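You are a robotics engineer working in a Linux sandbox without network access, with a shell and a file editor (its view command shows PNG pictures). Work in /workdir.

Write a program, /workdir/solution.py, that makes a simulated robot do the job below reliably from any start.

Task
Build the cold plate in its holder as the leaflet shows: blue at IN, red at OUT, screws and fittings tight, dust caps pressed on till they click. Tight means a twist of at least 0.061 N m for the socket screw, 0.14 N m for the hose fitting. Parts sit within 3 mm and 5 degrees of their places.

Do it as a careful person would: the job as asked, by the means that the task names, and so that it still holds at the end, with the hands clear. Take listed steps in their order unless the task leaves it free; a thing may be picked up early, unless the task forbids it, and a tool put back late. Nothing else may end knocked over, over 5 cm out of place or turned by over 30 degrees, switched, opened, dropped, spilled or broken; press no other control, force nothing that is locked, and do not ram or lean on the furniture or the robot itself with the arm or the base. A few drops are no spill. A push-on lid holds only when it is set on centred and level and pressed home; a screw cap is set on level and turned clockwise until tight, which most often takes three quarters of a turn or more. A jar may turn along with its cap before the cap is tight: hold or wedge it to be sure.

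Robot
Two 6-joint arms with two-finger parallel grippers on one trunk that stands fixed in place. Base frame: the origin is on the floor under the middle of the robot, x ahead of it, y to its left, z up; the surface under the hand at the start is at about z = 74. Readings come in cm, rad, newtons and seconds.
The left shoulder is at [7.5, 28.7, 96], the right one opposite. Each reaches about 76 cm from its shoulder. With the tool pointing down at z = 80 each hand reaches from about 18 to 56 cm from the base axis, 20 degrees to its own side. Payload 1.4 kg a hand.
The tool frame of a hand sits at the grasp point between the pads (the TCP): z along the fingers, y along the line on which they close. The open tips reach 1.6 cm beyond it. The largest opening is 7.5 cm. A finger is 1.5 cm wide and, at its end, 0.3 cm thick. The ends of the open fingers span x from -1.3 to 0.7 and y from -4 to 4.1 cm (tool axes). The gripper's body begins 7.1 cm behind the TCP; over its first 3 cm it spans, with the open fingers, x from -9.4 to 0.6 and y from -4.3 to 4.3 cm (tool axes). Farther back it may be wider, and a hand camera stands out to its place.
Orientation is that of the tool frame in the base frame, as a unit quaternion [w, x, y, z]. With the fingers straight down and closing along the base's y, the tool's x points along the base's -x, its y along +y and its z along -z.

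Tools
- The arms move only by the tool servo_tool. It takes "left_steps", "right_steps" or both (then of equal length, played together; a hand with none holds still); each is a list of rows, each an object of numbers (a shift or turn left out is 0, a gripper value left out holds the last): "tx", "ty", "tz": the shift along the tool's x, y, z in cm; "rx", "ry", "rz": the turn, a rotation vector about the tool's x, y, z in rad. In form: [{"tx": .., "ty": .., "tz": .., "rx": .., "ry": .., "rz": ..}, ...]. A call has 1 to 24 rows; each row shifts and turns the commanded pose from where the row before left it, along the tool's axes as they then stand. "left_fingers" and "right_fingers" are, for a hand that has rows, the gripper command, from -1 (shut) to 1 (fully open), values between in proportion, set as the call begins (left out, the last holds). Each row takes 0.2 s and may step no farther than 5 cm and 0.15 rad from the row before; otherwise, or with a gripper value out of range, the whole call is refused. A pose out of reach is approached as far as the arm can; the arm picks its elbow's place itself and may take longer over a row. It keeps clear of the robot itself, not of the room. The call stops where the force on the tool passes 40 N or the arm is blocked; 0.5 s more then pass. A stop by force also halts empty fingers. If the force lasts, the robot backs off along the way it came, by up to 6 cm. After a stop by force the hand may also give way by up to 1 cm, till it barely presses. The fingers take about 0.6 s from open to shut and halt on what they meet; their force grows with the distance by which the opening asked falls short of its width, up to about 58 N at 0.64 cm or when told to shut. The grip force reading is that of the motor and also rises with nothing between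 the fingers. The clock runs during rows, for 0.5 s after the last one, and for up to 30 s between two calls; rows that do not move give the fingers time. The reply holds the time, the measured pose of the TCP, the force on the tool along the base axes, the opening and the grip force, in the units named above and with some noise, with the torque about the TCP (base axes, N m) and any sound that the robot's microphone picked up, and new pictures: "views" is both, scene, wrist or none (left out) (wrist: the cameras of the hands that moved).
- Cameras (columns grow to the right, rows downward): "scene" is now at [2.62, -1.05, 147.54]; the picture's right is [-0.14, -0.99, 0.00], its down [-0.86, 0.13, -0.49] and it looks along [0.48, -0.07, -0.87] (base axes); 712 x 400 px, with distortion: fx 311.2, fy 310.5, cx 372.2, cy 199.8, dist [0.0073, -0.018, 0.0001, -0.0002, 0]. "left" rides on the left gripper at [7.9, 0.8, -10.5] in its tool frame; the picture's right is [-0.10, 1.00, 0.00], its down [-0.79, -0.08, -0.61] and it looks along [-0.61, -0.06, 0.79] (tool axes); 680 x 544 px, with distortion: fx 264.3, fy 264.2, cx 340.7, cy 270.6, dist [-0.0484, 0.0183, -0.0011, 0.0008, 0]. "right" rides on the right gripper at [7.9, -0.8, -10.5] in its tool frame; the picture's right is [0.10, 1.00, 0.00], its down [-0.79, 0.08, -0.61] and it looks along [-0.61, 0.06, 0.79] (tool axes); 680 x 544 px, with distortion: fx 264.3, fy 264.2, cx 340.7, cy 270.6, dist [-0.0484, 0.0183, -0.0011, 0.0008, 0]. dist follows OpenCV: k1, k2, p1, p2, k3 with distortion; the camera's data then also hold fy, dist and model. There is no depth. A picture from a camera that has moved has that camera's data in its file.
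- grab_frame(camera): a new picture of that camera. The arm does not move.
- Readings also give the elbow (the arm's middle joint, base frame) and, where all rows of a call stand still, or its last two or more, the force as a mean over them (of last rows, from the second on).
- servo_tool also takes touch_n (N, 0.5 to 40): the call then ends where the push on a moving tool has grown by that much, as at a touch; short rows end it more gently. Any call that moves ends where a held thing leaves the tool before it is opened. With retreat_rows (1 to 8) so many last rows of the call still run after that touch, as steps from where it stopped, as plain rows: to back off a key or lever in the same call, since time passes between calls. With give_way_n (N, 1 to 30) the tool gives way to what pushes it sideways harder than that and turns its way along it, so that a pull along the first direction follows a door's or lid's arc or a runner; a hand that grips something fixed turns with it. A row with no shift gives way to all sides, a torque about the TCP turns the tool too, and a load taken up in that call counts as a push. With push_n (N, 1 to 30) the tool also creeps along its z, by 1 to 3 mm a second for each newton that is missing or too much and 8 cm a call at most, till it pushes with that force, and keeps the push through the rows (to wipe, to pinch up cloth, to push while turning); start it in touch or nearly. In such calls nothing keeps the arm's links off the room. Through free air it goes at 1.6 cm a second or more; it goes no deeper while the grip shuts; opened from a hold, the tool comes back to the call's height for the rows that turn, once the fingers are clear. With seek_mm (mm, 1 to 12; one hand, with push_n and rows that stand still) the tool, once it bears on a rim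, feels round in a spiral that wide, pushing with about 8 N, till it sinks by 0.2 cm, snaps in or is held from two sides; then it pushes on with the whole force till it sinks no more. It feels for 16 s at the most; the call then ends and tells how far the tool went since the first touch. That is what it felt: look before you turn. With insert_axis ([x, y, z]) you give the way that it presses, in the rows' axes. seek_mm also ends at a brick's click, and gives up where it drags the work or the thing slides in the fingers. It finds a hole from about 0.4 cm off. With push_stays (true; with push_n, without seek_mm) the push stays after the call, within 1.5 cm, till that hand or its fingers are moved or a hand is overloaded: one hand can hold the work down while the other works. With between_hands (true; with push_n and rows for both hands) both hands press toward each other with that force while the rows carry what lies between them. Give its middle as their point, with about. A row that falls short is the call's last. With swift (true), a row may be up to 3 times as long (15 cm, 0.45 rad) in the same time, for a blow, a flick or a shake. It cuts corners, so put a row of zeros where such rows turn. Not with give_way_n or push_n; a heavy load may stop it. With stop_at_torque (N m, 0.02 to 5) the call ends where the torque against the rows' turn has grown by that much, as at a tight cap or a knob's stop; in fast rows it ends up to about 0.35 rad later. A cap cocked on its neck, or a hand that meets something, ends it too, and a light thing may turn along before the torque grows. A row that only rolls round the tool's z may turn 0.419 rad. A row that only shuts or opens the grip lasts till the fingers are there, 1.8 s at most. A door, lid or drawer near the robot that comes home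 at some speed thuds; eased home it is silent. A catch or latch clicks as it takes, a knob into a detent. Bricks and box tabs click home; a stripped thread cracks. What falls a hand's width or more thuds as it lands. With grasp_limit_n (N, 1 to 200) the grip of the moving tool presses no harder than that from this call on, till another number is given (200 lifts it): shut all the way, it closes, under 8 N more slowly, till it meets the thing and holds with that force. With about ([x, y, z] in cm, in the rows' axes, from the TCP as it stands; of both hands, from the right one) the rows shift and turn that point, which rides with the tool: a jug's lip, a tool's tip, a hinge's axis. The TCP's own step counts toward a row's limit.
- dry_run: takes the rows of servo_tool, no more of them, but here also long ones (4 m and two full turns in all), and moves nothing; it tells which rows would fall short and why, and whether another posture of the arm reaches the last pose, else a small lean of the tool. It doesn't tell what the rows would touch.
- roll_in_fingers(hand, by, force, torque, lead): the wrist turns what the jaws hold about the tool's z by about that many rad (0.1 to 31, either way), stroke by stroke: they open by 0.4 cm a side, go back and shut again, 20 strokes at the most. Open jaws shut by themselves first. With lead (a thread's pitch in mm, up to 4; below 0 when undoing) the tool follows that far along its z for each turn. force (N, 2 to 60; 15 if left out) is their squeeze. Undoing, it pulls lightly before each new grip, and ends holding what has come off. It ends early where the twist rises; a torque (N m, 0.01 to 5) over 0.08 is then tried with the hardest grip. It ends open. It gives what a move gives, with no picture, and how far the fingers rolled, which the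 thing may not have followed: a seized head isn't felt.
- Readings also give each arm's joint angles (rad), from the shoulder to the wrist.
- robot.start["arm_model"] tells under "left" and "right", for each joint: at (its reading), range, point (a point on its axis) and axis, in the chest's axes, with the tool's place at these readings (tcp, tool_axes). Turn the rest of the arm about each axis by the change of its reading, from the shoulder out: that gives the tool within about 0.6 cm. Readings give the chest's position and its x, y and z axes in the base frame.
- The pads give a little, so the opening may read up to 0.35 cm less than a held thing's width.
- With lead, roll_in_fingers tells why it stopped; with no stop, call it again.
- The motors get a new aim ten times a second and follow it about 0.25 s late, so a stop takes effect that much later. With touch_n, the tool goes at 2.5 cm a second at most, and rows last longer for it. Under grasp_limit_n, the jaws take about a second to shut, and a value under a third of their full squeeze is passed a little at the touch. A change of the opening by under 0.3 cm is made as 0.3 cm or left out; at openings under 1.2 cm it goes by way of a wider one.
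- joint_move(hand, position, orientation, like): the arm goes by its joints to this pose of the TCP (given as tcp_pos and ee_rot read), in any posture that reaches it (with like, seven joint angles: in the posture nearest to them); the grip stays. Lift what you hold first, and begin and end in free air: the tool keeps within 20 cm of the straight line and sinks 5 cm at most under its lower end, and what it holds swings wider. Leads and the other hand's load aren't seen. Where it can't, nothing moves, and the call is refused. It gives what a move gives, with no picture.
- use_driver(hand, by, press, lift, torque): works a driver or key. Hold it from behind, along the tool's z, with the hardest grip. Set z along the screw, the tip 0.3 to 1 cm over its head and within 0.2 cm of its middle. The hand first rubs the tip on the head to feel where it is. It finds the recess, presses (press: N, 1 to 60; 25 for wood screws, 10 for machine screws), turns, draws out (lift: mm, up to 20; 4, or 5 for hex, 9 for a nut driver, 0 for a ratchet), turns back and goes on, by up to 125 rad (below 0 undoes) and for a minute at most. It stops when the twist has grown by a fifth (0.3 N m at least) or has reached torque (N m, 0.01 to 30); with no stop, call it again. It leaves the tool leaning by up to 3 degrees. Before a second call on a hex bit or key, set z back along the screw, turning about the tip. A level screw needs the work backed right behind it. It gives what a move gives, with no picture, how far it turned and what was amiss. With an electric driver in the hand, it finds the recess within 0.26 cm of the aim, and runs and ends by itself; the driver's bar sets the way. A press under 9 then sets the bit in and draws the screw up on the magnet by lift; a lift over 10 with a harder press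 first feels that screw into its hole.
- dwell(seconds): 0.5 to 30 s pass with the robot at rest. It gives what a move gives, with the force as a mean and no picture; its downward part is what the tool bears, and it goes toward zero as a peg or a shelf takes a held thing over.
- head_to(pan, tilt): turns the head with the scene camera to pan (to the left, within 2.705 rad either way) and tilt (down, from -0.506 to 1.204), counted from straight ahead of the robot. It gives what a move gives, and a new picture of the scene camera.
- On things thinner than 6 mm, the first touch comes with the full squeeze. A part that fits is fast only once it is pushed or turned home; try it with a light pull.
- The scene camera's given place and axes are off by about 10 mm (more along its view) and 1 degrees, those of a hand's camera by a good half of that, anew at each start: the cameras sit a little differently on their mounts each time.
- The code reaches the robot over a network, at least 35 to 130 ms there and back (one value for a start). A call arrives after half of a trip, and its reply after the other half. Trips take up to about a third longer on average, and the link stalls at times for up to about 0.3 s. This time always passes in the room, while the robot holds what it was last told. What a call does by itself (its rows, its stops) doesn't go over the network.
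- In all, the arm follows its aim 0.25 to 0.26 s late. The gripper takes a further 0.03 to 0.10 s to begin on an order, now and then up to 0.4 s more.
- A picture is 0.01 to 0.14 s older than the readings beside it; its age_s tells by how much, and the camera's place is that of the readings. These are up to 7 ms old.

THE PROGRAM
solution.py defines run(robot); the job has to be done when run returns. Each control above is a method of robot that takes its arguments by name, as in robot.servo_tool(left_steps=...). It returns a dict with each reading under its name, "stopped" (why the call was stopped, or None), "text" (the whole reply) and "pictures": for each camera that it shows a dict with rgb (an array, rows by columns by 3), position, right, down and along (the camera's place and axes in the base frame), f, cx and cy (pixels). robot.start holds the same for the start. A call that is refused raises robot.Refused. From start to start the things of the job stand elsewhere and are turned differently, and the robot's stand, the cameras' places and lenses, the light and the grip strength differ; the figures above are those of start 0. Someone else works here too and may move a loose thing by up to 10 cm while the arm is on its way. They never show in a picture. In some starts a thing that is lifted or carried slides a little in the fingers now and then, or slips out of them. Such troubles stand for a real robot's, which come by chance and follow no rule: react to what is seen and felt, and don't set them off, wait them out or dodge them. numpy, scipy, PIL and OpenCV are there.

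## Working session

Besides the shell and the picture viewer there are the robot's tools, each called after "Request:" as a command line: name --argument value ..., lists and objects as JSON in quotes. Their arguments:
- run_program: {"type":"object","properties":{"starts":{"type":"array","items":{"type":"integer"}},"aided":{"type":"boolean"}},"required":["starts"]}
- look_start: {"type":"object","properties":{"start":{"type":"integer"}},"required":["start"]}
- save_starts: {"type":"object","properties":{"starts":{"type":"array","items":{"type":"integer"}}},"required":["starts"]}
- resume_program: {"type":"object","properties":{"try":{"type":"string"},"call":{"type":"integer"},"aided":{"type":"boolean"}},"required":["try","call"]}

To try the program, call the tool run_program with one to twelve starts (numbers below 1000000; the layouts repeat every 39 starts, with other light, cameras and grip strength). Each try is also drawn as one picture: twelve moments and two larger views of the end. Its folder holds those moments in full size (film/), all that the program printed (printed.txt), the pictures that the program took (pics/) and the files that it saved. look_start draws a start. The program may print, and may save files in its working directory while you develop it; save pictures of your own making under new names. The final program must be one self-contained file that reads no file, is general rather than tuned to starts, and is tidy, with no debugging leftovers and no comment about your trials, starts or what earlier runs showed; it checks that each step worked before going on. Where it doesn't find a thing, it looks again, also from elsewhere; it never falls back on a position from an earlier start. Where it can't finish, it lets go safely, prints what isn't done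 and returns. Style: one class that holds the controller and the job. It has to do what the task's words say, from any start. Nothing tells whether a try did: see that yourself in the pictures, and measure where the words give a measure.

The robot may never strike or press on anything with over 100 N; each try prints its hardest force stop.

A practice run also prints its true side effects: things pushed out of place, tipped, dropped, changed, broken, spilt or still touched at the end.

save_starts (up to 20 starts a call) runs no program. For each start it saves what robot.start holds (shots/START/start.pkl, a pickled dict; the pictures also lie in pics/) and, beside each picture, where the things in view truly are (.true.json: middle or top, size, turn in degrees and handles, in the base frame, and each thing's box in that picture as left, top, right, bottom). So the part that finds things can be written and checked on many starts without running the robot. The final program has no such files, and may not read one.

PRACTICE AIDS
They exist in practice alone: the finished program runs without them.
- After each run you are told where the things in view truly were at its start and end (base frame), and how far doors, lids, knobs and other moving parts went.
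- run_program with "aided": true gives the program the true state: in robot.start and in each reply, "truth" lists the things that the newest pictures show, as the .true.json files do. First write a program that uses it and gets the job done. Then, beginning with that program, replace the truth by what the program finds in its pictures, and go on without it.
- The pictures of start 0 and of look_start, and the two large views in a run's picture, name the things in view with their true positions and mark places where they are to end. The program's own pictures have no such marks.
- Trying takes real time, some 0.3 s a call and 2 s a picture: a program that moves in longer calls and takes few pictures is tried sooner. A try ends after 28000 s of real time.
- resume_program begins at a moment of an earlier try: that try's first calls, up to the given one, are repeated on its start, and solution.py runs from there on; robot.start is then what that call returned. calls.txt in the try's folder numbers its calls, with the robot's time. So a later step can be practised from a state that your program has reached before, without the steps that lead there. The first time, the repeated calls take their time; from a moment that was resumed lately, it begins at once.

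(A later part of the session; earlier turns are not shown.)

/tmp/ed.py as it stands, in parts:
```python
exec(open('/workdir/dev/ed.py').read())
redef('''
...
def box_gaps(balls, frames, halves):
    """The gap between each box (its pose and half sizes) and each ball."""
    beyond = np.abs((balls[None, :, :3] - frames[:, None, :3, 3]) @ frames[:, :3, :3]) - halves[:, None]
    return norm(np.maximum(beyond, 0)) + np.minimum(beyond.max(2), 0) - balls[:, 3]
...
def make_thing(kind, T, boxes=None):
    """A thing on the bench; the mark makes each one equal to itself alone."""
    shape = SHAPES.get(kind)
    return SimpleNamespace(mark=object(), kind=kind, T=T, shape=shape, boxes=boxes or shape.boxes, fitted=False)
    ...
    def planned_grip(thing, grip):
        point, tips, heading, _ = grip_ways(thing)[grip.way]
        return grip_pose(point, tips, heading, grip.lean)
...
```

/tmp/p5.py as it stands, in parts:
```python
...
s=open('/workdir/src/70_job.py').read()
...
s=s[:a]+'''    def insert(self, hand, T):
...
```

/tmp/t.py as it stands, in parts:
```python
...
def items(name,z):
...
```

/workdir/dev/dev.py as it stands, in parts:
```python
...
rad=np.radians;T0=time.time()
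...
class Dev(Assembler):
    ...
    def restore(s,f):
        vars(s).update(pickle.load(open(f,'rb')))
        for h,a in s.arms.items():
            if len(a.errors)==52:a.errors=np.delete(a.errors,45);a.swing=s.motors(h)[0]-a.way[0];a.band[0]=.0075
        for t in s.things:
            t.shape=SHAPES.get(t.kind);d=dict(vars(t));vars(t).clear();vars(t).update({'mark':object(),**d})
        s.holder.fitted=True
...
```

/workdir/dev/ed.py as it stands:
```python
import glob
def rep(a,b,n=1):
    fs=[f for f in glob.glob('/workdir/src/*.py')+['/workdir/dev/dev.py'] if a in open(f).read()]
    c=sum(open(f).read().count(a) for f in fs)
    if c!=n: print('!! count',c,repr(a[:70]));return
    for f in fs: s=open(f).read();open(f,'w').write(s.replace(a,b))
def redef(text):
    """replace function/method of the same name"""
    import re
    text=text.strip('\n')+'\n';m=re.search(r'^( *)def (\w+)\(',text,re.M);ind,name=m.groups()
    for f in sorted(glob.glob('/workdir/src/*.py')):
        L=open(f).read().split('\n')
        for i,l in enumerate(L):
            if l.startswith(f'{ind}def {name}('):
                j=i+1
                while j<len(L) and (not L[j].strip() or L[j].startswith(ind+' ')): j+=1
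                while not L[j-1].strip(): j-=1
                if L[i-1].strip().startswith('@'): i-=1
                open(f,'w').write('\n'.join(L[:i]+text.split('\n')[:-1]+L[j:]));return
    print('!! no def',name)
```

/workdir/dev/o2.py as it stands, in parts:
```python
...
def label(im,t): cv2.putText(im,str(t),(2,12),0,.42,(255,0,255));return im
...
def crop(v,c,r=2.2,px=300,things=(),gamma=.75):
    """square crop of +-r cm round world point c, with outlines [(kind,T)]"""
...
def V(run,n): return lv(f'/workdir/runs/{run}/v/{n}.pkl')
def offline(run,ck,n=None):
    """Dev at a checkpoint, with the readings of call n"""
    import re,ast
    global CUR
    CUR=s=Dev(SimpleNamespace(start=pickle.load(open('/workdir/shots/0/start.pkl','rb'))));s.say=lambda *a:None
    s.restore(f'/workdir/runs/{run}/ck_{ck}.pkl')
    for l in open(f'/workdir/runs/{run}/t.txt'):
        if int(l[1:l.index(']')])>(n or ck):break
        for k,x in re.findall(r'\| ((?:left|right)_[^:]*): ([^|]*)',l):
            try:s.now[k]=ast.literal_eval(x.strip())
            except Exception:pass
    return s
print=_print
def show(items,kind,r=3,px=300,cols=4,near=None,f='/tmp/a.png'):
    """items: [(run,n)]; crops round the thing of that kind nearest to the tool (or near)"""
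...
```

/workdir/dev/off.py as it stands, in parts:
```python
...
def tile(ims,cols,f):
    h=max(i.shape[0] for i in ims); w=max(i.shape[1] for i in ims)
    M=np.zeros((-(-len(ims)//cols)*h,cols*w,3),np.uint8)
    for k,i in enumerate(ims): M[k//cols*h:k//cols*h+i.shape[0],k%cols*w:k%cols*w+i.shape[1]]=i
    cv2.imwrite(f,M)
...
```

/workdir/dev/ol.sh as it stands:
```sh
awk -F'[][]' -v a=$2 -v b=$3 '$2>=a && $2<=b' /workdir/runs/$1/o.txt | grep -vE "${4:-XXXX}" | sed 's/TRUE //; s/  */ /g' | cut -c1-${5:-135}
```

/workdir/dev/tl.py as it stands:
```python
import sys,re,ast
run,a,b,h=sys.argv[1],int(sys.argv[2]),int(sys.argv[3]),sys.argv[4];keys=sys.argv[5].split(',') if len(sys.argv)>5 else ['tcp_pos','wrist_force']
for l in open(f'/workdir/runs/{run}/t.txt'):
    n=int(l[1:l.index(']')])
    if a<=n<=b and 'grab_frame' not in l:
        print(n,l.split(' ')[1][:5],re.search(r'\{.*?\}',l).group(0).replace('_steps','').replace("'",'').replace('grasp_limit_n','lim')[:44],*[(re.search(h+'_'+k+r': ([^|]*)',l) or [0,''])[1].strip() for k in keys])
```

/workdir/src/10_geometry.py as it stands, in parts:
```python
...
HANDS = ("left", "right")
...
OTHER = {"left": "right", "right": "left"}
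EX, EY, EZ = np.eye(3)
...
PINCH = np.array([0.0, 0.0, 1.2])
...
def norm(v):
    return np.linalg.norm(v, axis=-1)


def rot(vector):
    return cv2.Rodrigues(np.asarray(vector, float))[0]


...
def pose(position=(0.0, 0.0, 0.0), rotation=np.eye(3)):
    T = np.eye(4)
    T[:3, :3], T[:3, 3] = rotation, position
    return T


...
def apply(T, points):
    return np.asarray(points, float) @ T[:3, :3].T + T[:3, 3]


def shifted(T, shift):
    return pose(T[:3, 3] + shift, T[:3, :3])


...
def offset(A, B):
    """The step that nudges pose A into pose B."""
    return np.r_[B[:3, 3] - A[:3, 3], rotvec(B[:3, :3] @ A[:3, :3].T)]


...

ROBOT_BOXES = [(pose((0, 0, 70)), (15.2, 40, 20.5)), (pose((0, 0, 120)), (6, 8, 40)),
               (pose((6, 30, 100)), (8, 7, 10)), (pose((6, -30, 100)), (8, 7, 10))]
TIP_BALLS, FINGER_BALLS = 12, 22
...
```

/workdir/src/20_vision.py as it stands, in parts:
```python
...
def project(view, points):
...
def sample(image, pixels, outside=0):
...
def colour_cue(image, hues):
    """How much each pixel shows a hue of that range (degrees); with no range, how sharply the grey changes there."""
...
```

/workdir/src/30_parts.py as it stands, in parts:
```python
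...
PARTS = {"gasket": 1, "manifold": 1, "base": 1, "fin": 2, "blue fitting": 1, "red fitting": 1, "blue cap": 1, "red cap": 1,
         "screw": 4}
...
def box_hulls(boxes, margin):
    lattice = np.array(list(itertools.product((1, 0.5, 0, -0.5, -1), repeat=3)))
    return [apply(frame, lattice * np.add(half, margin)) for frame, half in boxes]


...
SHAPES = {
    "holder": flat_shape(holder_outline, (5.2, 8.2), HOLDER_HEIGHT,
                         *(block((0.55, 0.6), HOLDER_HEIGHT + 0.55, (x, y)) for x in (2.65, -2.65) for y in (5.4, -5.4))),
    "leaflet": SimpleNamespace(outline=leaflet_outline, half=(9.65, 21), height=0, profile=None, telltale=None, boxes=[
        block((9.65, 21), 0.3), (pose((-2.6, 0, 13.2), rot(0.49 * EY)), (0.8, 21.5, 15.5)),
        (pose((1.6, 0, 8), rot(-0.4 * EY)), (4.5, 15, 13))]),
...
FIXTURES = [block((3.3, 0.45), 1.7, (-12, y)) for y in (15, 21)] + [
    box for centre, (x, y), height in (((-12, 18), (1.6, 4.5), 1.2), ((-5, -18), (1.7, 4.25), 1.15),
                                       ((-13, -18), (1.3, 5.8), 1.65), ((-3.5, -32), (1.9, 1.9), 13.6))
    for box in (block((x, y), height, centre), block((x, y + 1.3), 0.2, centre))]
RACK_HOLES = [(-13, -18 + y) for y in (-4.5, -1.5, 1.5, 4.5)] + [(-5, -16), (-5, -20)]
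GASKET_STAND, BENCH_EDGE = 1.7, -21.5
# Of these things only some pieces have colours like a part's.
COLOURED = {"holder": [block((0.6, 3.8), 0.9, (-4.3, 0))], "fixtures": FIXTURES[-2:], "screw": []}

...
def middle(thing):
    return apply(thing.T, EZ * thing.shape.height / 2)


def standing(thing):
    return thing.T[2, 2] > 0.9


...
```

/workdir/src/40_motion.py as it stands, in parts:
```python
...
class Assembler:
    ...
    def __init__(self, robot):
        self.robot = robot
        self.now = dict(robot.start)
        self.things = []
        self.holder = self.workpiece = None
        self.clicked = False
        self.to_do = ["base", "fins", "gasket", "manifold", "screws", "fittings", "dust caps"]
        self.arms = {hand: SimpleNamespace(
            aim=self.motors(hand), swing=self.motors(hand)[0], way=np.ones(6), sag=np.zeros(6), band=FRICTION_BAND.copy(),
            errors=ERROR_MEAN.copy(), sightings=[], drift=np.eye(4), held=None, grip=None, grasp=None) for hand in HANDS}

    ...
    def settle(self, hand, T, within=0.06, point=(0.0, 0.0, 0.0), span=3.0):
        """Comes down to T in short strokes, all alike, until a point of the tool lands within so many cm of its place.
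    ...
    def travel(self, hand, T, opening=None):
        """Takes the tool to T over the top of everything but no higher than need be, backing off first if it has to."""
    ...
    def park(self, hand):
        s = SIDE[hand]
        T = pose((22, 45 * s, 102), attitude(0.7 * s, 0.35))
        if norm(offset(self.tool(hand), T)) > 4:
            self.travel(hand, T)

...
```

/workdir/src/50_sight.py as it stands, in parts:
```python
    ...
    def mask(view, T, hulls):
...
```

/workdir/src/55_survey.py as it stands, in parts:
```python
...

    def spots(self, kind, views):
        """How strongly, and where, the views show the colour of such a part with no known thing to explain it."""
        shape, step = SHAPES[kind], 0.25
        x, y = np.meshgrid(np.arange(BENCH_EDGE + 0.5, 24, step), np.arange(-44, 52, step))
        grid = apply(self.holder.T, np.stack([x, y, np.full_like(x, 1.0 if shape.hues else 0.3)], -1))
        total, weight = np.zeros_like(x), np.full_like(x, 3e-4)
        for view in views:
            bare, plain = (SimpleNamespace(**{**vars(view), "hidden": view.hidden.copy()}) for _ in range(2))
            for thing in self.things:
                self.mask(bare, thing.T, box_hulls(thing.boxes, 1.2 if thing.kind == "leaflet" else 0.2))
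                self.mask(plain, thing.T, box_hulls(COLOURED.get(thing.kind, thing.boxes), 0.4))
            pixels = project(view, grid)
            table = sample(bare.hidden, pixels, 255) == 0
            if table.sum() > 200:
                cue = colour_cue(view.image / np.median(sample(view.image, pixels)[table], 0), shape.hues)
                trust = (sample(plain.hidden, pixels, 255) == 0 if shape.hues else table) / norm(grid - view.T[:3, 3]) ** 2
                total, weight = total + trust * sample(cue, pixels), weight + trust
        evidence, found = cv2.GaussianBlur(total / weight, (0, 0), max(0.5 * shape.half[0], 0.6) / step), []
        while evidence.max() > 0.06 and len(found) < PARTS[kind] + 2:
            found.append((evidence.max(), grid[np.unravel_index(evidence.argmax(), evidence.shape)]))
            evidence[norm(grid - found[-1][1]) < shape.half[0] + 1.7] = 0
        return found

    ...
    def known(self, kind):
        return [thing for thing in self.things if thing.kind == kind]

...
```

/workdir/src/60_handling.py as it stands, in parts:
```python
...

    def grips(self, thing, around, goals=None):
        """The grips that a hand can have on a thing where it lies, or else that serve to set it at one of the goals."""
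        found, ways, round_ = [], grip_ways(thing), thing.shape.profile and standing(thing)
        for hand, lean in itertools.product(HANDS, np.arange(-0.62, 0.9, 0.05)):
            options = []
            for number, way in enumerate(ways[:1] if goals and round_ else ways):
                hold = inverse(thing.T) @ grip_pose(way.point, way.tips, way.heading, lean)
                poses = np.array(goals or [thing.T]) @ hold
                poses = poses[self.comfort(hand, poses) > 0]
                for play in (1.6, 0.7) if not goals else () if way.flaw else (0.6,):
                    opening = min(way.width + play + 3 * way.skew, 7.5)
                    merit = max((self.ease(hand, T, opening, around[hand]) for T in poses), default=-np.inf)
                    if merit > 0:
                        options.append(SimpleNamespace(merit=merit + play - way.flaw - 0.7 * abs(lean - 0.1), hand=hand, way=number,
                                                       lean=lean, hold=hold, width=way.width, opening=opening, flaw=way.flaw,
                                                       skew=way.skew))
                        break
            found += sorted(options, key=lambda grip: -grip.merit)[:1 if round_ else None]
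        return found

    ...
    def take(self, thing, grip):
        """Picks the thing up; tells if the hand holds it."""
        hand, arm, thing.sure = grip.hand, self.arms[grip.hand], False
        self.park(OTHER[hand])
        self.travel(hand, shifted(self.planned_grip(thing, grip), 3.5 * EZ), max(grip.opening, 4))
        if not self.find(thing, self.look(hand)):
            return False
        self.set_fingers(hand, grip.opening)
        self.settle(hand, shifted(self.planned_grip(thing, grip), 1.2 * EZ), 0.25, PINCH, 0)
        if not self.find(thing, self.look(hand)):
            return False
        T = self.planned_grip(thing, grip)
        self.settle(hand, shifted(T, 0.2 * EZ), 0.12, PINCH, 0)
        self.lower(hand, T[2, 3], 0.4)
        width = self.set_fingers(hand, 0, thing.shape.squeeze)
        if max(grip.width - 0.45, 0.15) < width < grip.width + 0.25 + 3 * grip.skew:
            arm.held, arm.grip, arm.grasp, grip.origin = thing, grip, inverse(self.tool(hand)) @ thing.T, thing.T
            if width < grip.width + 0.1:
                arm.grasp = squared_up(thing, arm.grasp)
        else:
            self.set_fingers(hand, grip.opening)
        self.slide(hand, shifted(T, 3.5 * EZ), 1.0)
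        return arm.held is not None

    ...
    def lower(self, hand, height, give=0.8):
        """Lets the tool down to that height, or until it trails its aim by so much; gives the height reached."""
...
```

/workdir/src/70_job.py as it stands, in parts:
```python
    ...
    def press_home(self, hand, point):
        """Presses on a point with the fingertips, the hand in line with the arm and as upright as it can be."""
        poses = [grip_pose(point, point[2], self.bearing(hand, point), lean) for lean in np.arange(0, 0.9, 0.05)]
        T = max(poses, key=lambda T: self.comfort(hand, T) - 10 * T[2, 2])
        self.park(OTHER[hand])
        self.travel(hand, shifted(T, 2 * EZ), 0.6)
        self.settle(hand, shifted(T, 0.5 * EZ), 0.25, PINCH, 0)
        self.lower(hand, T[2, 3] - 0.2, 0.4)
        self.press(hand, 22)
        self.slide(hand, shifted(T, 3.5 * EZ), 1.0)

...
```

```bash
cd /workdir && cat > /tmp/e.py <<'E'
exec(open('/workdir/dev/ed.py').read())
rep("""ROBOT_BOXES = [(pose((0, 0, 70)), (15.2, 40, 20.5)), (pose((0, 0, 120)), (6, 8, 40)),
               (pose((6, 30, 100)), (8, 7, 10)), (pose((6, -30, 100)), (8, 7, 10))]""",
"""# The trunk, the neck and the shoulders, with the margin that the robot itself keeps round them.
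ROBOT_BOXES = [(pose((0, 0, 70)), (17, 45, 22.3)), (pose((0, 0, 120)), (7, 9, 40)),
               (pose((6, 30, 100)), (9, 8, 11)), (pose((6, -30, 100)), (9, 8, 11))]""")
rep("sightings=[], drift=np.eye(4), held=None, grip=None, grasp=None) for hand in HANDS}","sightings=[], drift=np.eye(4), held=None, grip=None, grasp=None, tried=[])\n            for hand in HANDS}")
rep("""                        options.append(SimpleNamespace(merit=merit + play - way.flaw - 0.7 * abs(lean - 0.1), hand=hand, way=number,
                                                       lean=lean, hold=hold, width=way.width, opening=opening, flaw=way.flaw,
                                                       skew=way.skew))""","""                        merit += play - way.flaw - 0.7 * abs(lean - 0.1) - self.staleness(hand, thing.T @ hold)
                        options.append(SimpleNamespace(merit=merit, hand=hand, way=number, lean=lean, hold=hold, width=way.width,
                                                       opening=opening, flaw=way.flaw, skew=way.skew))""")
rep("""    def grips(self, thing, around, goals=None):""",'''    def staleness(self, hand, T):
        """How much speaks against gripping at T because the hand has gripped much like that before."""
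        near = [S for S in self.arms[hand].tried if norm(S[:3, 3] - T[:3, 3]) < 2]
        return sum(1.2 * math.exp(-norm(offset(S, T)[3:]) / 0.5) for S in near)

    def grips(self, thing, around, goals=None):''')
rep("""        self.park(OTHER[hand])
        self.travel(hand, shifted(self.planned_grip(thing, grip), 3.5 * EZ), max(grip.opening, 4))""","""        arm.tried.append(self.planned_grip(thing, grip))
        self.park(OTHER[hand])
        self.travel(hand, shifted(arm.tried[-1], 3.5 * EZ), max(grip.opening, 4))""")
rep("""        self.settle(hand, shifted(T, 0.2 * EZ), 0.12, PINCH, 0)
        self.lower(hand, T[2, 3], 0.4)
        width""","""        if not self.settle(hand, shifted(T, 0.2 * EZ), 0.12, PINCH, 0):
            raise RuntimeError(f"the fingers do not get round the {thing.kind}")
        self.lower(hand, T[2, 3], 0.4)
        width""")
rep("""        for h,a in s.arms.items():
""","""        for h,a in s.arms.items():
            vars(a).setdefault('tried',[])
""")
E
python /tmp/e.py; bash dev/ol.sh 040_start86 452 470 'circle' 170; bash dev/ol.sh 040_start86 536 642 'circle|lower' 130
```

```text
[454] misfit 0.03 -0.04 -0.0 0.2 -0.4 -0.2 -0.1 -0.0 d[0.82 0.17 0.89] y163.0 t0 z[75.5, 78.2]
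[454] SEATED screw True [0.58, 0.39, 0.38] d[0.76 0.42 0.5 ] y163.0 t0 z[75.5, 78.2]
[454] CHECKPOINT screw
[454] plan screw (50.75,-9.11,74.50|y-0.7 t0.5@-168) left way5 lean30 m7.04 f0.0 
[456] find True 0.58 (50.67,-9.24,74.47|y-0.7 t0.6@-170)
[459] settle True 2 calls 0.8 -0.1 2.3 -0.2 -0.3 0.1
[460] find True 0.49 (50.60,-9.07,74.48|y-0.7 t0.5@-171)
[461] settle True 1 calls 0.7 0.1 1.7 -0.1 -0.3 0.0
[462] lower -0.04 1 calls
[465] take True w0.7
[468] STOPPED stopped in row 22 (left hand): the arm was blocked (arm near the other arm); the commanded pose is now the measured one
[468] PRINT Mishap: the right arm has no free way to [45.3 -0.5 91.2]
[537] settle True 3 calls 0.5 -0.4 1.8 -0.2 -0.5 0.0
[538] find True 0.80 (42.16,20.53,74.24|y-0.4 t85.3@-0)
[548] settle False 10 calls -0.0 -2.3 7.0 -1.1 0.3 0.4
[552] take False w5.34
[556] inspect screw True 0.46 s0.6 (41.72,22.57,74.27|y-70.1 t85.1@-70) d[120.61 -95.03 25.16] y163.0 t0 z[75.5, 78.2]
[556] plan screw (41.72,22.57,74.27|y-70.1 t85.1@-70) left way70 lean7 m4.20 f1.3 VIA (48.73,42.14,74.22|y-74.8 t85.4@-75)
[558] find False 0.37 (41.72,22.57,74.27|y-70.1 t85.1@-70)
[558] take False w4.26
[562] inspect screw False 0.42 s1.0 (41.72,22.57,74.27|y-70.1 t85.1@-70) d[120.61 -95.03 25.16] y163.0 t0 z[75.5, 78.2]
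[571] inspect screw True 0.57 s-0.1 (57.14,-13.35,74.33|y-24.9 t85.2@-25) d[-155.06 12.4 12.56] y-90.0 t0 z[74.4, 77.1]
[571] survey 2 views; missing []
[571] plan screw (57.14,-13.35,74.33|y-24.9 t85.2@-25) right way22 lean30 m3.87 f1.5 VIA (39.08,-28.00,74.22|y90.1 t85.4@90)
[573] find True 0.49 (57.27,-13.31,74.34|y-25.2 t85.2@-25)
[575] settle True 1 calls 0.2 -1.1 -0.3 0.0 0.1 -0.0
[576] find True 0.58 (57.34,-13.37,74.55|y-25.5 t85.2@-26)
[580] settle True 4 calls 0.2 0.1 0.4 0.1 -0.1 -0.3
[585] take False w2.66
[589] inspect screw True 0.55 s0.5 (57.31,-13.74,74.09|y-14.4 t85.1@-15) d[-157.63 13.96 14.95] y-90.0 t0 z[74.4, 77.1]
[589] plan screw (57.31,-13.74,74.09|y-14.4 t85.1@-15) right way31 lean45 m4.09 f1.7 VIA (37.91,-28.49,74.22|y-29.7 t85.4@-30)
[591] find True 0.59 (56.89,-13.78,73.89|y-14.6 t85.1@-15)
[593] settle True 1 calls 0.5 -2.0 0.4 -0.1 -0.3 -0.2
[594] find True 0.40 (57.05,-13.78,73.90|y-14.4 t85.1@-15)
[598] settle True 4 calls -0.7 -0.3 1.6 0.2 0.2 0.1
[603] take True w3.18
[605] settle True 1 calls 0.0 -1.4 -1.0 0.0 0.3 -0.3
[614] inspect screw True 0.64 s0.2 (38.19,-28.38,74.55|y-40.5 t84.6@-41) d[ 34.67 167.84 10.26] y-90.0 t0 z[74.4, 77.1]
[614] plan screw (38.19,-28.38,74.55|y-40.5 t84.6@-41) right way0 lean-21 m7.01 f0.0 
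[616] find True 0.69 (37.88,-28.33,74.54|y-40.3 t84.6@-41)
[618] settle True 1 calls -1.7 -1.4 -1.0 -0.3 0.2 -0.2
[619] find True 0.73 (37.86,-28.34,74.54|y-41.0 t84.6@-41)
[620] settle True 1 calls -0.6 -0.2 -0.2 -0.2 0.1 0.1
[625] take False w2.42
[629] inspect screw True 0.52 s0.5 (37.68,-28.79,74.36|y-25.0 t85.1@-25) d[ 37.79 168.9 12.25] y-90.0 t0 z[74.4, 77.1]
[629] plan screw (37.68,-28.79,74.36|y-25.0 t85.1@-25) right way0 lean-21 m7.01 f0.0 
[631] find True 0.55 (37.69,-28.43,74.37|y-25.6 t85.1@-26)
[633] settle True 1 calls -0.9 -1.6 0.4 -0.0 0.2 0.2
[634] find True 0.58 (37.97,-28.67,74.37|y-25.7 t85.1@-26)
[635] settle True 1 calls 0.3 0.6 -0.6 -0.2 -0.1 -0.0
[641] take False w2.5
```

```bash
cd /workdir && bash dev/ol.sh 040_start86 468 536 'circle|lower|settle|grasp|misfit' 130; grep -E "inspect screw" runs/040_start86/o.txt | head -7 | sed 's/TRUE //; s/  */ /g' | cut -c1-140; cat > /tmp/q.py <<'E'
exec(open('/workdir/dev/o2.py').read())
show([('040_start86',n) for n in (538,554,556,569,571,576,612,614)],'screw',4,300,4)
E
python /tmp/q.py
```

```text
[468] STOPPED stopped in row 22 (left hand): the arm was blocked (arm near the other arm); the commanded pose is now the measured 
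[468] PRINT Mishap: the right arm has no free way to [45.3 -0.5 91.2]
[484] inspect screw True 0.70 s0.4 (50.88,-9.27,74.51|y-0.0 t0.5@68) d[ 0.12 0.57 -0.56] y20.0 t0 z[74.4, 77.1]
[484] plan screw (50.88,-9.27,74.51|y-0.0 t0.5@68) right way5 lean30 m7.04 f0.0 
[486] find True 0.64 (51.03,-9.24,74.49|y-0.0 t0.5@71)
[489] find True 0.45 (50.71,-9.10,74.47|y-0.0 t0.5@71)
[494] take True w0.69
[497] witness True (41.16,7.20,87.89|y98.0 t130.8@-82)
[531] SEATED screw True [0.73, 0.44, 0.38] d[0.79 0.42 0.5 ] y-176.0 t0 z[75.5, 78.2]
[531] CHECKPOINT screw
[531] plan screw (42.07,20.21,74.24|y0.9 t85.3@1) left way74 lean-21 m1.61 f3.5 VIA (40.28,43.69,74.22|y-14.7 t85.4@-15)
[533] find True 0.62 (42.06,20.29,74.24|y0.2 t85.3@0)
[97] inspect screw True 0.65 s0.5 (42.41,10.31,74.28|y80.4 t85.0@81) d[ 3. -0.37 -0.96] y-170.0 t85 z[73.7, 74.9]
[102] inspect screw True 0.60 s0.3 (46.36,-23.06,74.20|y-48.5 t85.5@-49) d[ 1.87 2.1 -0.04] y-157.0 t85 z[73.7, 74.9]
[106] inspect screw False 0.77 s0.5 (46.33,-22.64,74.25|y-47.9 t85.3@-48) d[ 2.03 -2.24 -0.61] y-157.0 t85 z[73.7, 74.9]
[110] inspect screw True 0.68 s0.6 (50.75,-9.11,74.50|y-0.7 t0.5@-168) d[-0.37 0.15 -1.52] y18.0 t0 z[74.4, 77.1]
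[114] inspect screw False 0.75 s-0.4 (56.55,-14.00,74.21|y-20.6 t85.4@-21) d[-71.63 52.98 13.83] y18.0 t0 z[74.4, 77.1]
[119] inspect screw False 0.66 s0.7 (42.42,9.82,74.23|y81.2 t85.3@81) d[ 3.02 4.47 -0.45] y-170.0 t85 z[73.7, 74.9]
[123] inspect screw True 0.58 s0.5 (42.07,20.21,74.24|y0.9 t85.3@1) d[ -3.85 -86.47 -0.53] y-170.0 t85 z[73.7, 74.9]
```

View /tmp/a.png

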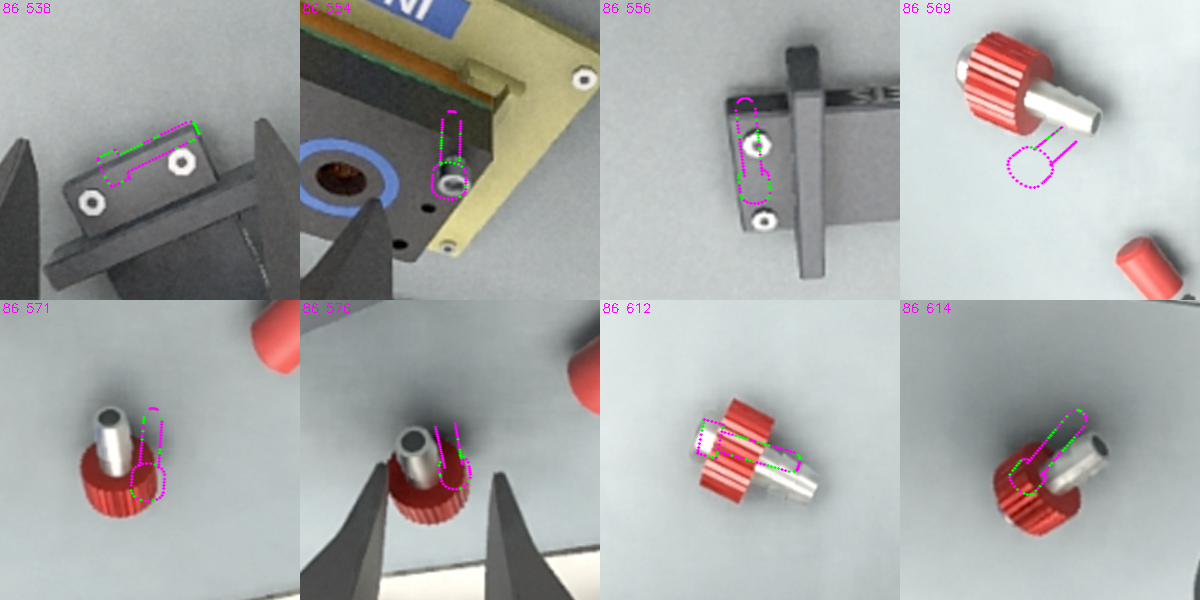

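```bash
cd /workdir; cat > dev/ins.py <<'E'
# all recorded inspections: (run, kind, ok, score, T, view files, things, true distance)
exec(open('/workdir/dev/o2.py').read())
import re
def parse(l):
    x,y,z,yw,t,a=map(float,re.search(r'\(([-\d.]+),([-\d.]+),([-\d.]+)\|y([-\d.]+) t([-\d.]+)@([-\d.]+)\)',l).groups())
    if t>20: return pose((x,y,z),rot(EZ*rad(a))@rot(EY*rad(t)))
    return pose((x,y,z),rot(rad(t)*np.cross(EZ,rot(EZ*rad(a))[:,0]))@rot(EZ*rad(yw)))
def inspections(pat):
    for d in sorted(glob.glob(f'/workdir/runs/{pat}')):
        prev=0
        for l in open(d+'/o.txt'):
            if not l.startswith('['):continue
            n=int(l[1:l.index(']')]);m=re.search(r'inspect (.*) (True|False) (\S+) s(\S+)',l)
            if m:
                vs=[k for k in range(max(prev+1,n-4),n+1) if os.path.exists(f'{d}/v/{k}.pkl')][-2:]
                td=re.search(r'TRUE d\[(.*?)\]',l);td=norm(np.array(td.group(1).split(),float))/10 if td else 99
                if vs: yield SimpleNamespace(run=os.path.basename(d),n=n,kind=m.group(1),ok=m.group(2)=='True',score=float(m.group(3)),T=parse(l),vs=vs,td=td)
            prev=n
def world(v):
    global CUR
    CUR=s=Dev(SimpleNamespace(start=START));s.say=lambda *a:None
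    s.things=[make_thing(k,T,FIXTURES if k=='fixtures' else None) for k,T in v.things];s.holder=s.things[0];s.holder.fitted=True;return s
START=pickle.load(open('/workdir/shots/0/start.pkl','rb'))
E
cat > /tmp/e.py <<'E'
exec(open('/workdir/dev/ed.py').read())
redef('''
    def traces(self, kind, view, points):
        """For each point: how much the view shows the colour of such a part there, and if no known thing would explain it."""
        hues, (bare, plain) = SHAPES[kind].hues, (SimpleNamespace(**{**vars(view), "hidden": view.hidden.copy()}) for _ in range(2))
        for thing in self.things:
            self.mask(bare, thing.T, box_hulls(thing.boxes, 1.2 if thing.kind == "leaflet" else 0.2))
            self.mask(plain, thing.T, box_hulls(COLOURED.get(thing.kind, thing.boxes), 0.4))
        pixels = project(view, apply(self.holder.T, BENCH[::4, ::4]))
        table = sample(view.image, pixels)[sample(bare.hidden, pixels, 255) == 0]
        cue = colour_cue(view.image / (np.median(table, 0) + 0.01 if len(table) > 12 else 1), hues)
        pixels = project(view, points)
        return sample(cue, pixels), sample((plain if hues else bare).hidden, pixels, 255) == 0

    def spots(self, kind, views):
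        """How strongly, and where, the views show traces of such a part."""
        shape, total, weight = SHAPES[kind], 0 * BENCH[..., 0], 3e-4
        grid = apply(self.holder.T, BENCH + (1.0 if shape.hues else 0.3) * EZ)
        for view in views:
            cue, unexplained = self.traces(kind, view, grid)
            trust = unexplained / norm(grid - view.T[:3, 3]) ** 2
            total, weight = total + trust * cue, weight + trust
        evidence, found = cv2.GaussianBlur(total / weight, (0, 0), max(0.5 * shape.half[0], 0.6) / BENCH_STEP), []
        while evidence.max() > 0.06 and len(found) < PARTS[kind] + 2:
            found.append((evidence.max(), grid[np.unravel_index(evidence.argmax(), evidence.shape)]))
            evidence[norm(grid - found[-1][1]) < shape.half[0] + 1.7] = 0
        return found
'''.replace("def traces","def spots",1))
rep('''    def spots(self, kind, view, points):''','''    def traces(self, kind, view, points):''')
rep("GASKET_STAND, BENCH_EDGE = 1.7, -21.5","""GASKET_STAND, BENCH_STEP = 1.7, 0.25
BENCH = np.stack(np.meshgrid(np.arange(-21, 24, BENCH_STEP), np.arange(-44, 52, BENCH_STEP), 0), -1)[:, :, 0]""")
E
python /tmp/e.py; cat > /tmp/q.py <<'E'
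exec(open('/workdir/dev/ins.py').read())
import collections;R=collections.defaultdict(list)
for I in inspections('040_*'):
    vs=[V(I.run,k) for k in I.vs];s=world(vs[0]);t=make_thing(I.kind,I.T)
    s.things.remove(min(s.known(I.kind),key=lambda x:norm(middle(x)-middle(t))))
    pts=apply(I.T,np.vstack(box_hulls(t.boxes,0)));p=[np.mean(np.multiply(*s.traces(I.kind,v,pts))) for v in vs]
    B=[(x.T@f,h) for x in s.things for f,h in x.boxes];g=box_gaps(np.c_[pts,0*pts[:,0]],np.array([b[0] for b in B]),np.array([b[1] for b in B])).min()
    R[I.kind.split()[-1],I.td<.8].append(f"{'' if I.ok else '!'}{'U' if standing(t) and t.shape.profile else ''}{I.score*100:.0f}:{'/'.join(f'{x*100:.0f}' for x in p)}"+(f'g{g*10:.0f}' if g<0 else ''))
for k in sorted(R):print(*k,*R[k])
E
python /tmp/q.py
```

```text
base True 89:68/84 96:87/88 72:95/87 85:80/89 83:95/82 97:87/84 69:86/78 97:78/85 97:92/91 91:86/86
cap True 91:8/0 92:93/90 64:83/0 77:93/78 90:51/0 94:98/81 83:84/85 86:72/5 69:87/88 U75:80/84 88:83/85 53:88/89 93:87/89 96:88/90 98:93/84 81:96/85 85:66/0 95:88/92
fin True 62:62/95 82:92/89 85:90/92 75:85/80 85:91/88 76:77/86 67:90/94 79:92/90 80:93/92 81:96/96 79:85/88 81:95/95 82:83/92 83:88/95 82:89/95 83:90/95 85:94/94 83:94/96 80:84/92 90:89/93 85:0/0g-2 74:83/94 83:96/92 76:0/0g-4 86:0/0 71:0/0 82:0/0g-1 82:0/0 82:0/0g-1 81:0/0g-1 81:0/0g-1 73:0/0g-1 81:0/0 81:0/0g-1 82:0/0g-1 82:0/0g-0 73:81/85 81:91/80 93:91/92 92:95/95 86:93/93 81:94/92 82:50/60 81:95/80 87:47/61 82:0/0g-2 69:0/0g-1 73:87/85 66:86/88 68:87/90 71:0/0g-2 77:0/0g-1
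fitting False !43:41/0 !34:35/37 !U21:0/0g-6
fitting True 72:49/49 50:49/47 73:41/36g-1 69:49/61 77:2/26 73:51/49 75:46/66 58:39/48 61:51/56 60:50/58 72:52/49 76:51/50 72:53/49 72:51/48 72:52/50 65:45/59 72:53/56 71:56/58 U71:54/67g-5 60:37/64 72:51/52 62:48/46 67:52/62 80:34/46 55:44/64 72:48/61 57:44/62 63:50/51 68:40/48g-3 U66:72/76g-6 74:55/54 59:46/50 66:51/45
gasket False !18:0/0g-5
gasket True 59:51/52 93:49/58 95:50/56g-0 95:44/50 94:50/54 92:48/58 93:36/51 95:46/49 93:53/54g-1 93:56/53g-1
manifold True 70:9/18 65:16/16 73:15/5 88:12/7 94:16/5 70:6/6 87:16/8 86:16/12 65:6/16 74:6/12 95:9/9 92:16/6 87:13/8 90:16/8
screw False !26:10/2 !0:0/0 !0:0/0 !0:0/0 !0:0/0 !0:0/0 58:5/0g-4 49:0/0g-4 !27:0/0 79:0/0g-2 !75:2/3g-5 58:0/1g-2 46:5/0g-4 !42:1/0g-4 57:0/3g-5 55:3/0g-3 64:49/45 52:34/17 56:48/37 55:51/31 61:44/45 57:51/43 62:59/44 55:49/17
screw True 67:77/74 57:68/52 48:74/33 48:36/27g-2 62:55/76 64:48/79 !61:0/0g-2 59:53/73 55:59/75 56:47/65 56:38/67 75:66/67 !39:0/54 85:88/92 82:71/69 !83:0/0g-2 73:87/70 61:83/58 69:78/74 70:86/67 79:72/73 74:68/78 64:78/64 63:77/58 77:96/93 83:98/98 87:99/98 70:81/83 64:71/33 83:65/79 59:17/21g-0 65:75/56 60:61/61 !77:0/0g-2 U68:0/0g-6 !66:0/0g-2 66:69/58 U70:0/0g-6 56:52/32g-1 58:74/67 68:51/68 77:80/73 64:68/52 61:56/61 65:77/55 !60:0/0g-2 81:70/65 50:67/73 74:68/73 55:74/61
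```

```bash
cd /workdir; bash dev/ol.sh 040_start115 668 832 'circle|lower|settle' 135
```

```text
[668] grasp 0.37 2 -0.4 -0.3 0.2 0.3 -0.9 0.1 (54.41,8.01,78.42|y45.9 t2.7@66) d[-1.05 0.18 3.31] y-128.0 t6 z[78.8, 81.5]
[680] grasp 0.42 2 -0.0 -0.2 2.0 0.3 3.7 0.1 (54.47,8.09,78.21|y46.1 t1.3@-160) d[-2.14 -1. 5.41] y-128.0 t6 z[78.7, 81.5]
[692] grasp 0.41 2 0.0 -0.1 -0.0 0.2 -0.2 0.0 (54.42,8.11,78.15|y46.1 t1.0@-154) d[-1.69 -1.23 5.01] y-128.0 t6 z[78.6, 81.4]
[702] PRINT Mishap: the screw does not line up with its seat
[721] TEXT ['heard: thud'] ['heard', 'stops so far']
[727] inspect screw False 0.26 s0.6 (35.17,1.42,79.60|y-52.9 t95.0@164) d[ 3.18 49.61 -51.8 ] y94.0 t84 z[73.7, 75.0]
[737] inspect screw False 0.39 s0.1 (35.34,6.33,74.22|y167.8 t85.4@168) d[ 0.2 2.42 -0.3 ] y95.0 t85 z[73.7, 74.9]
[742] inspect screw False 0.00 s0.0 (31.60,-39.39,74.17|y-86.5 t85.4@-87) d[192.84 394.6 26.18] y108.0 t0 z[75.5, 78.2]
[747] inspect screw False 0.00 s0.0 (31.59,-39.22,74.15|y85.4 t85.4@85) d[192.37 366.01 26.4 ] y108.0 t0 z[75.5, 78.2]
[752] inspect screw False 0.00 s0.0 (31.54,-33.90,73.96|y-85.9 t85.4@-86) d[192.71 339.71 28.28] y108.0 t0 z[75.5, 78.2]
[757] inspect screw False 0.00 s0.0 (31.52,-32.71,74.41|y-86.3 t85.4@-86) d[192.81 327.82 23.81] y108.0 t0 z[75.5, 78.2]
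[762] inspect screw False 0.00 s0.0 (57.37,-25.32,75.00|y-157.9 t85.4@-158) d[-13.22 249.25 19.86] y108.0 t6 z[75.7, 78.5]
[762] survey 2 views; missing ['screw']
[785] inspect screw True 0.58 s0.2 (38.18,20.87,74.41|y-89.3 t85.4@-90) d[ -42.89 -126.23 -2.24] y95.0 t85 z[73.7, 74.9]
[785] survey 8 views; missing []
[785] plan screw (38.18,20.87,74.41|y-89.3 t85.4@-90) left way70 lean-15 m3.87 f1.3 VIA (37.97,36.61,74.22|y-89.8 t85.4@-90)
[788] find True 0.46 (38.09,20.75,74.41|y-89.6 t85.4@-90)
[800] find False 0.34 (38.09,20.75,74.41|y-89.6 t85.4@-90)
[800] take False w4.27
[805] inspect screw True 0.49 s0.7 (37.12,19.24,74.25|y-49.0 t85.1@-49) d[ -40.89 -113.26 -0.63] y95.0 t85 z[73.7, 74.9]
[805] plan screw (37.12,19.24,74.25|y-49.0 t85.1@-49) left way34 lean19 m2.77 f2.8 VIA (37.30,43.92,74.22|y-59.8 t85.4@-60)
[808] find True 0.42 (36.98,18.96,74.24|y-48.9 t85.1@-49)
[820] find True 0.42 (36.92,18.98,74.26|y-48.6 t85.1@-49)
[828] take True w2.98
[829] STOPPED stopped in row 5 (left hand): the held thing left the tool; the commanded pose is now the measured one
[829] PRINT Mishap: the screw has slipped out of the fingers
[831] STOPPED stopped in row 4 (left hand): the force on the tool passed its limit at 56 N (the readings are from after the stop); the 
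```

```bash
cd /workdir && bash dev/ol.sh 040_start115 612 726 'circle|lower' 135; python dev/tl.py 040_start115 700 722 right tcp_pos,grip_width | awk 'NR%2'; cat > /tmp/q.py <<'E'
exec(open('/workdir/dev/o2.py').read())
ims=[]
for n,c in ((667,(54.4,8,79)),(668,(54.4,8,79)),(691,(54.4,8,79)),(692,(54.4,8,79)),(735,(34,6.5,74.3)),(737,(34,6.5,74.3)),(820,(38,18,74.3))):
    if os.path.exists(f'runs/040_start115/v/{n}.pkl'):
        v=V('040_start115',n);k,T=min([(k,T) for k,T in v.things if k=='screw'],key=lambda x:norm(x[1][:3,3]-c));ims.append(label(crop(v,np.array(c),4.5,330,[(k,T)]),n))
tile(ims,4,'/tmp/a.png')
E
python /tmp/q.py
```

```text
[613] find True 0.57 (53.35,-10.52,74.00|y149.6 t85.4@150)
[616] settle True 2 calls 0.7 1.7 -0.9 0.0 0.2 -0.2
[617] find True 0.70 (53.28,-10.60,73.92|y150.0 t85.4@151)
[621] settle True 4 calls 0.5 0.9 0.5 0.0 0.1 0.4
[626] take True w0.72
[630] witness True (42.32,3.55,104.73|y-164.7 t135.6@9)
[632] grasp 0.42 2 -3.0 -0.0 -0.2 0.0 -4.6 -0.0 (54.33,8.41,78.34|y45.3 t5.0@40) d[-0.98 0. 2.12] y-129.0 t3 z[78.5, 81.3]
[642] settle False 10 calls -1.7 -1.6 6.3 -1.9 2.1 -0.1
[644] grasp 0.4 2 0.0 -0.0 0.0 0.0 0.1 -0.0 (54.19,8.33,78.18|y45.4 t2.8@42) d[-1.13 0.1 1.73] y-129.0 t4 z[78.3, 81.1]
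[654] settle False 10 calls -2.2 -1.7 5.8 -1.8 2.1 -0.2
[656] grasp 0.55 2 -1.5 -0.0 0.6 0.0 -2.1 -0.0 (54.08,8.27,77.98|y45.4 t4.8@42) d[-1.45 0.36 3.77] y-129.0 t4 z[78.3, 81.0]
[666] settle False 10 calls -0.4 -4.9 8.8 -2.0 0.2 0.2
[668] grasp 0.37 2 -0.4 -0.3 0.2 0.3 -0.9 0.1 (54.41,8.01,78.42|y45.9 t2.7@66) d[-1.05 0.18 3.31] y-128.0 t6 z[78.8, 81.5]
[678] settle False 10 calls -0.2 -4.4 8.1 -2.3 1.1 0.3
[680] grasp 0.42 2 -0.0 -0.2 2.0 0.3 3.7 0.1 (54.47,8.09,78.21|y46.1 t1.3@-160) d[-2.14 -1. 5.41] y-128.0 t6 z[78.7, 81.5]
[690] settle False 10 calls -1.0 -5.0 5.2 0.5 -1.1 0.5
[692] grasp 0.41 2 0.0 -0.1 -0.0 0.2 -0.2 0.0 (54.42,8.11,78.15|y46.1 t1.0@-154) d[-1.69 -1.23 5.01] y-128.0 t6 z[78.6, 81.4]
[702] settle False 10 calls -1.4 -5.0 4.6 0.5 -0.8 0.5
[702] PRINT Mishap: the screw does not line up with its seat
[716] settle False 10 calls -13.9 15.5 57.1 -5.1 -5.0 -0.1
[721] TEXT ['heard: thud'] ['heard', 'stops so far']
700 servo {left: 4} [43.79, 2.75, 104.94] 7.5
702 servo {left: 4} [43.79, 2.75, 104.94] 7.5
704 servo {right: 24} [49.63, -29.56, 112.78] 7.5
706 servo {left: 22} [46.29, -31.7, 111.98] 7.5
708 servo {left: 4} [46.28, -31.71, 111.97] 7.5
710 servo {left: 4} [46.28, -31.72, 111.97] 7.5
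712 servo {left: 4} [46.29, -31.74, 111.98] 7.5
714 servo {left: 4} [46.29, -31.75, 111.98] 7.5
716 servo {left: 4} [46.28, -31.76, 111.98] 7.5
718 servo {left: 3} [46.28, -31.76, 111.98] 7.5
720 servo {left: 3} [46.28, -31.76, 111.98] 7.5
722 servo {left: 6} [46.27, -31.77, 111.98] 7.5
```

View /tmp/a.png

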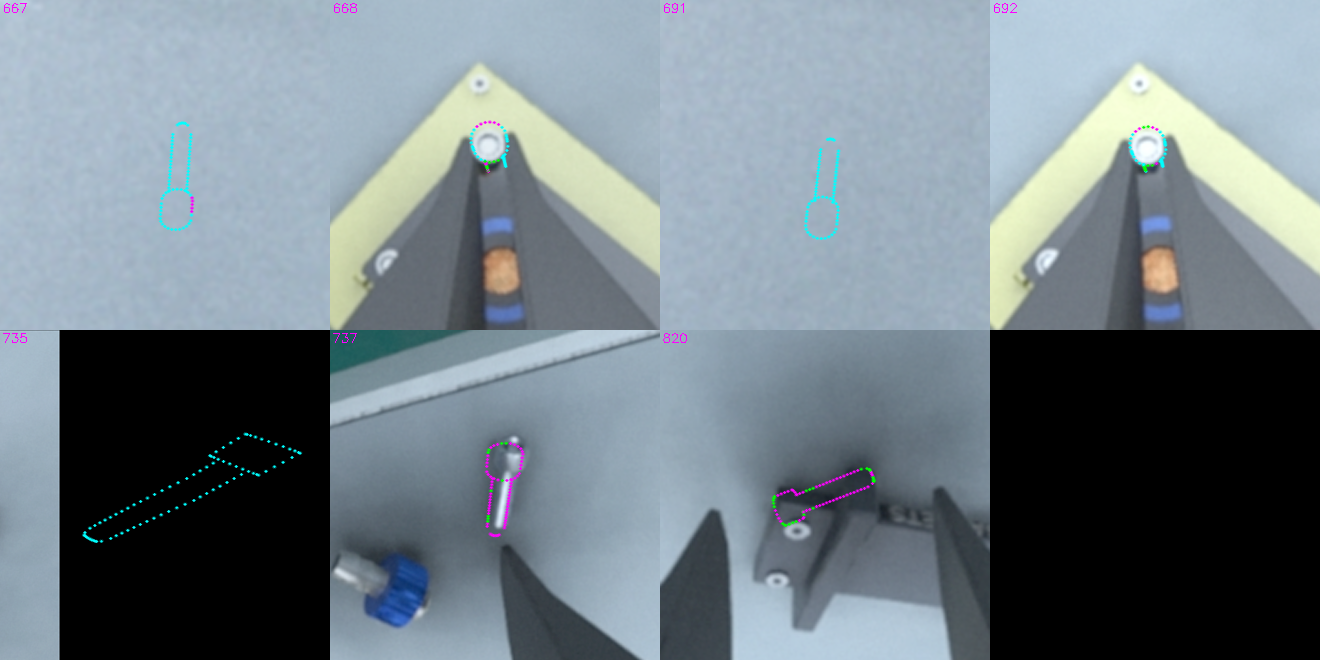

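```bash
cd /workdir; python dev/tl.py 040_start115 627 634 left tcp_pos,wrist_force,"joint angles";python dev/tl.py 040_start115 636 720 left tcp_pos,wrist_force,"joint angles" | awk 'NR%7==0'; python dev/tl.py 040_start115 629 631 right tcp_pos,wrist_force,"joint angles",elbow; cat > /tmp/q.py <<'E'
exec(open('/workdir/dev/o2.py').read())
tile([cv2.resize(np.where(V('040_start115',n).hidden[...,None]>0,V('040_start115',n).rgb[...,::-1]//2+np.uint8([0,0,60]),V('040_start115',n).rgb[...,::-1]),None,fx=.8,fy=.8) for n in (631,667)],2,'/tmp/a.png')
E
python /tmp/q.py
```

```text
627 servo {left: 22} [54.91, 7.81, 83.16] [-3.0, 3.0, 2.1] [0.696, 1.161, 0.0, 0.911, 1.012, 2.297, -1.618]
628 servo {left: 3} [54.49, 7.31, 81.56] [2.9, -3.0, 0.3] [0.71, 1.178, 0.0, 0.944, 0.962, 2.302, -1.616]
629 servo {right: 24, right_fingers: 1.0} [54.43, 7.31, 81.47] [1.3, 0.7, 0.4] [0.71, 1.18, 0.0, 0.946, 0.962, 2.302, -1.616]
630 servo {right: 5, right_fingers: 1.0} [54.42, 7.31, 81.46] [0.7, -0.6, 0.6] [0.71, 1.18, 0.0, 0.946, 0.962, 2.302, -1.616]
633 servo {left: 4} [54.46, 7.28, 81.55] [-2.0, 3.7, 1.6] [0.712, 1.18, 0.0, 0.946, 0.958, 2.311, -1.614]
634 servo {left: 4} [54.32, 7.06, 81.49] [0.5, 0.4, 0.7] [0.721, 1.185, 0.0, 0.948, 0.949, 2.327, -1.599]
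642 servo {left: 4} [54.2, 7.15, 81.25] [1.1, 0.5, 0.7] [0.723, 1.19, 0.0, 0.955, 0.946, 2.342, -1.597]
651 servo {left: 4} [54.17, 7.14, 81.22] [-0.1, -0.8, 0.7] [0.724, 1.192, 0.0, 0.956, 0.946, 2.342, -1.597]
660 servo {left: 4} [54.34, 6.79, 81.63] [-1.1, 0.5, 1.2] [0.735, 1.208, 0.0, 0.942, 0.932, 2.398, -1.574]
669 servo {left: 4} [54.32, 6.77, 81.59] [0.4, 1.8, 0.9] [0.737, 1.208, 0.0, 0.942, 0.93, 2.398, -1.574]
676 servo {left: 4} [54.3, 6.76, 81.56] [-1.0, 0.0, 1.6] [0.737, 1.208, 0.0, 0.942, 0.93, 2.398, -1.574]
685 servo {left: 4} [54.29, 6.8, 81.5] [0.8, -0.2, 0.6] [0.737, 1.21, 0.0, 0.944, 0.929, 2.4, -1.574]
694 servo {left: 4} [54.25, 6.79, 81.45] [1.0, 0.9, 0.3] [0.737, 1.21, 0.0, 0.946, 0.929, 2.4, -1.574]
701 servo {left: 4} [54.23, 6.8, 81.41] [0.7, -0.1, 0.8] [0.737, 1.21, 0.0, 0.946, 0.929, 2.4, -1.574]
708 servo {left: 4} [35.73, 6.61, 84.27] [0.4, 0.0, 1.1] [0.831, 0.187, 0.0, 2.447, -0.258, 2.089, 0.564]
715 servo {left: 4} [33.74, 1.81, 82.01] [0.3, -0.7, 0.7] [0.909, 0.3, 0.0, 2.393, -0.307, 1.984, 0.559]
629 servo {right: 24, right_fingers: 1.0} [43.85, 2.47, 104.93] [-3.4, -3.5, -2.8] [0.826, 0.496, 0.0, 1.051, 0.956, 2.039, 0.456] [15.9, -19.31, 119.19]
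630 servo {right: 5, right_fingers: 1.0} [43.83, 2.49, 104.92] [-2.1, -2.7, -0.9] [0.826, 0.496, 0.0, 1.049, 0.956, 2.039, 0.456] [15.9, -19.31, 119.19]
```

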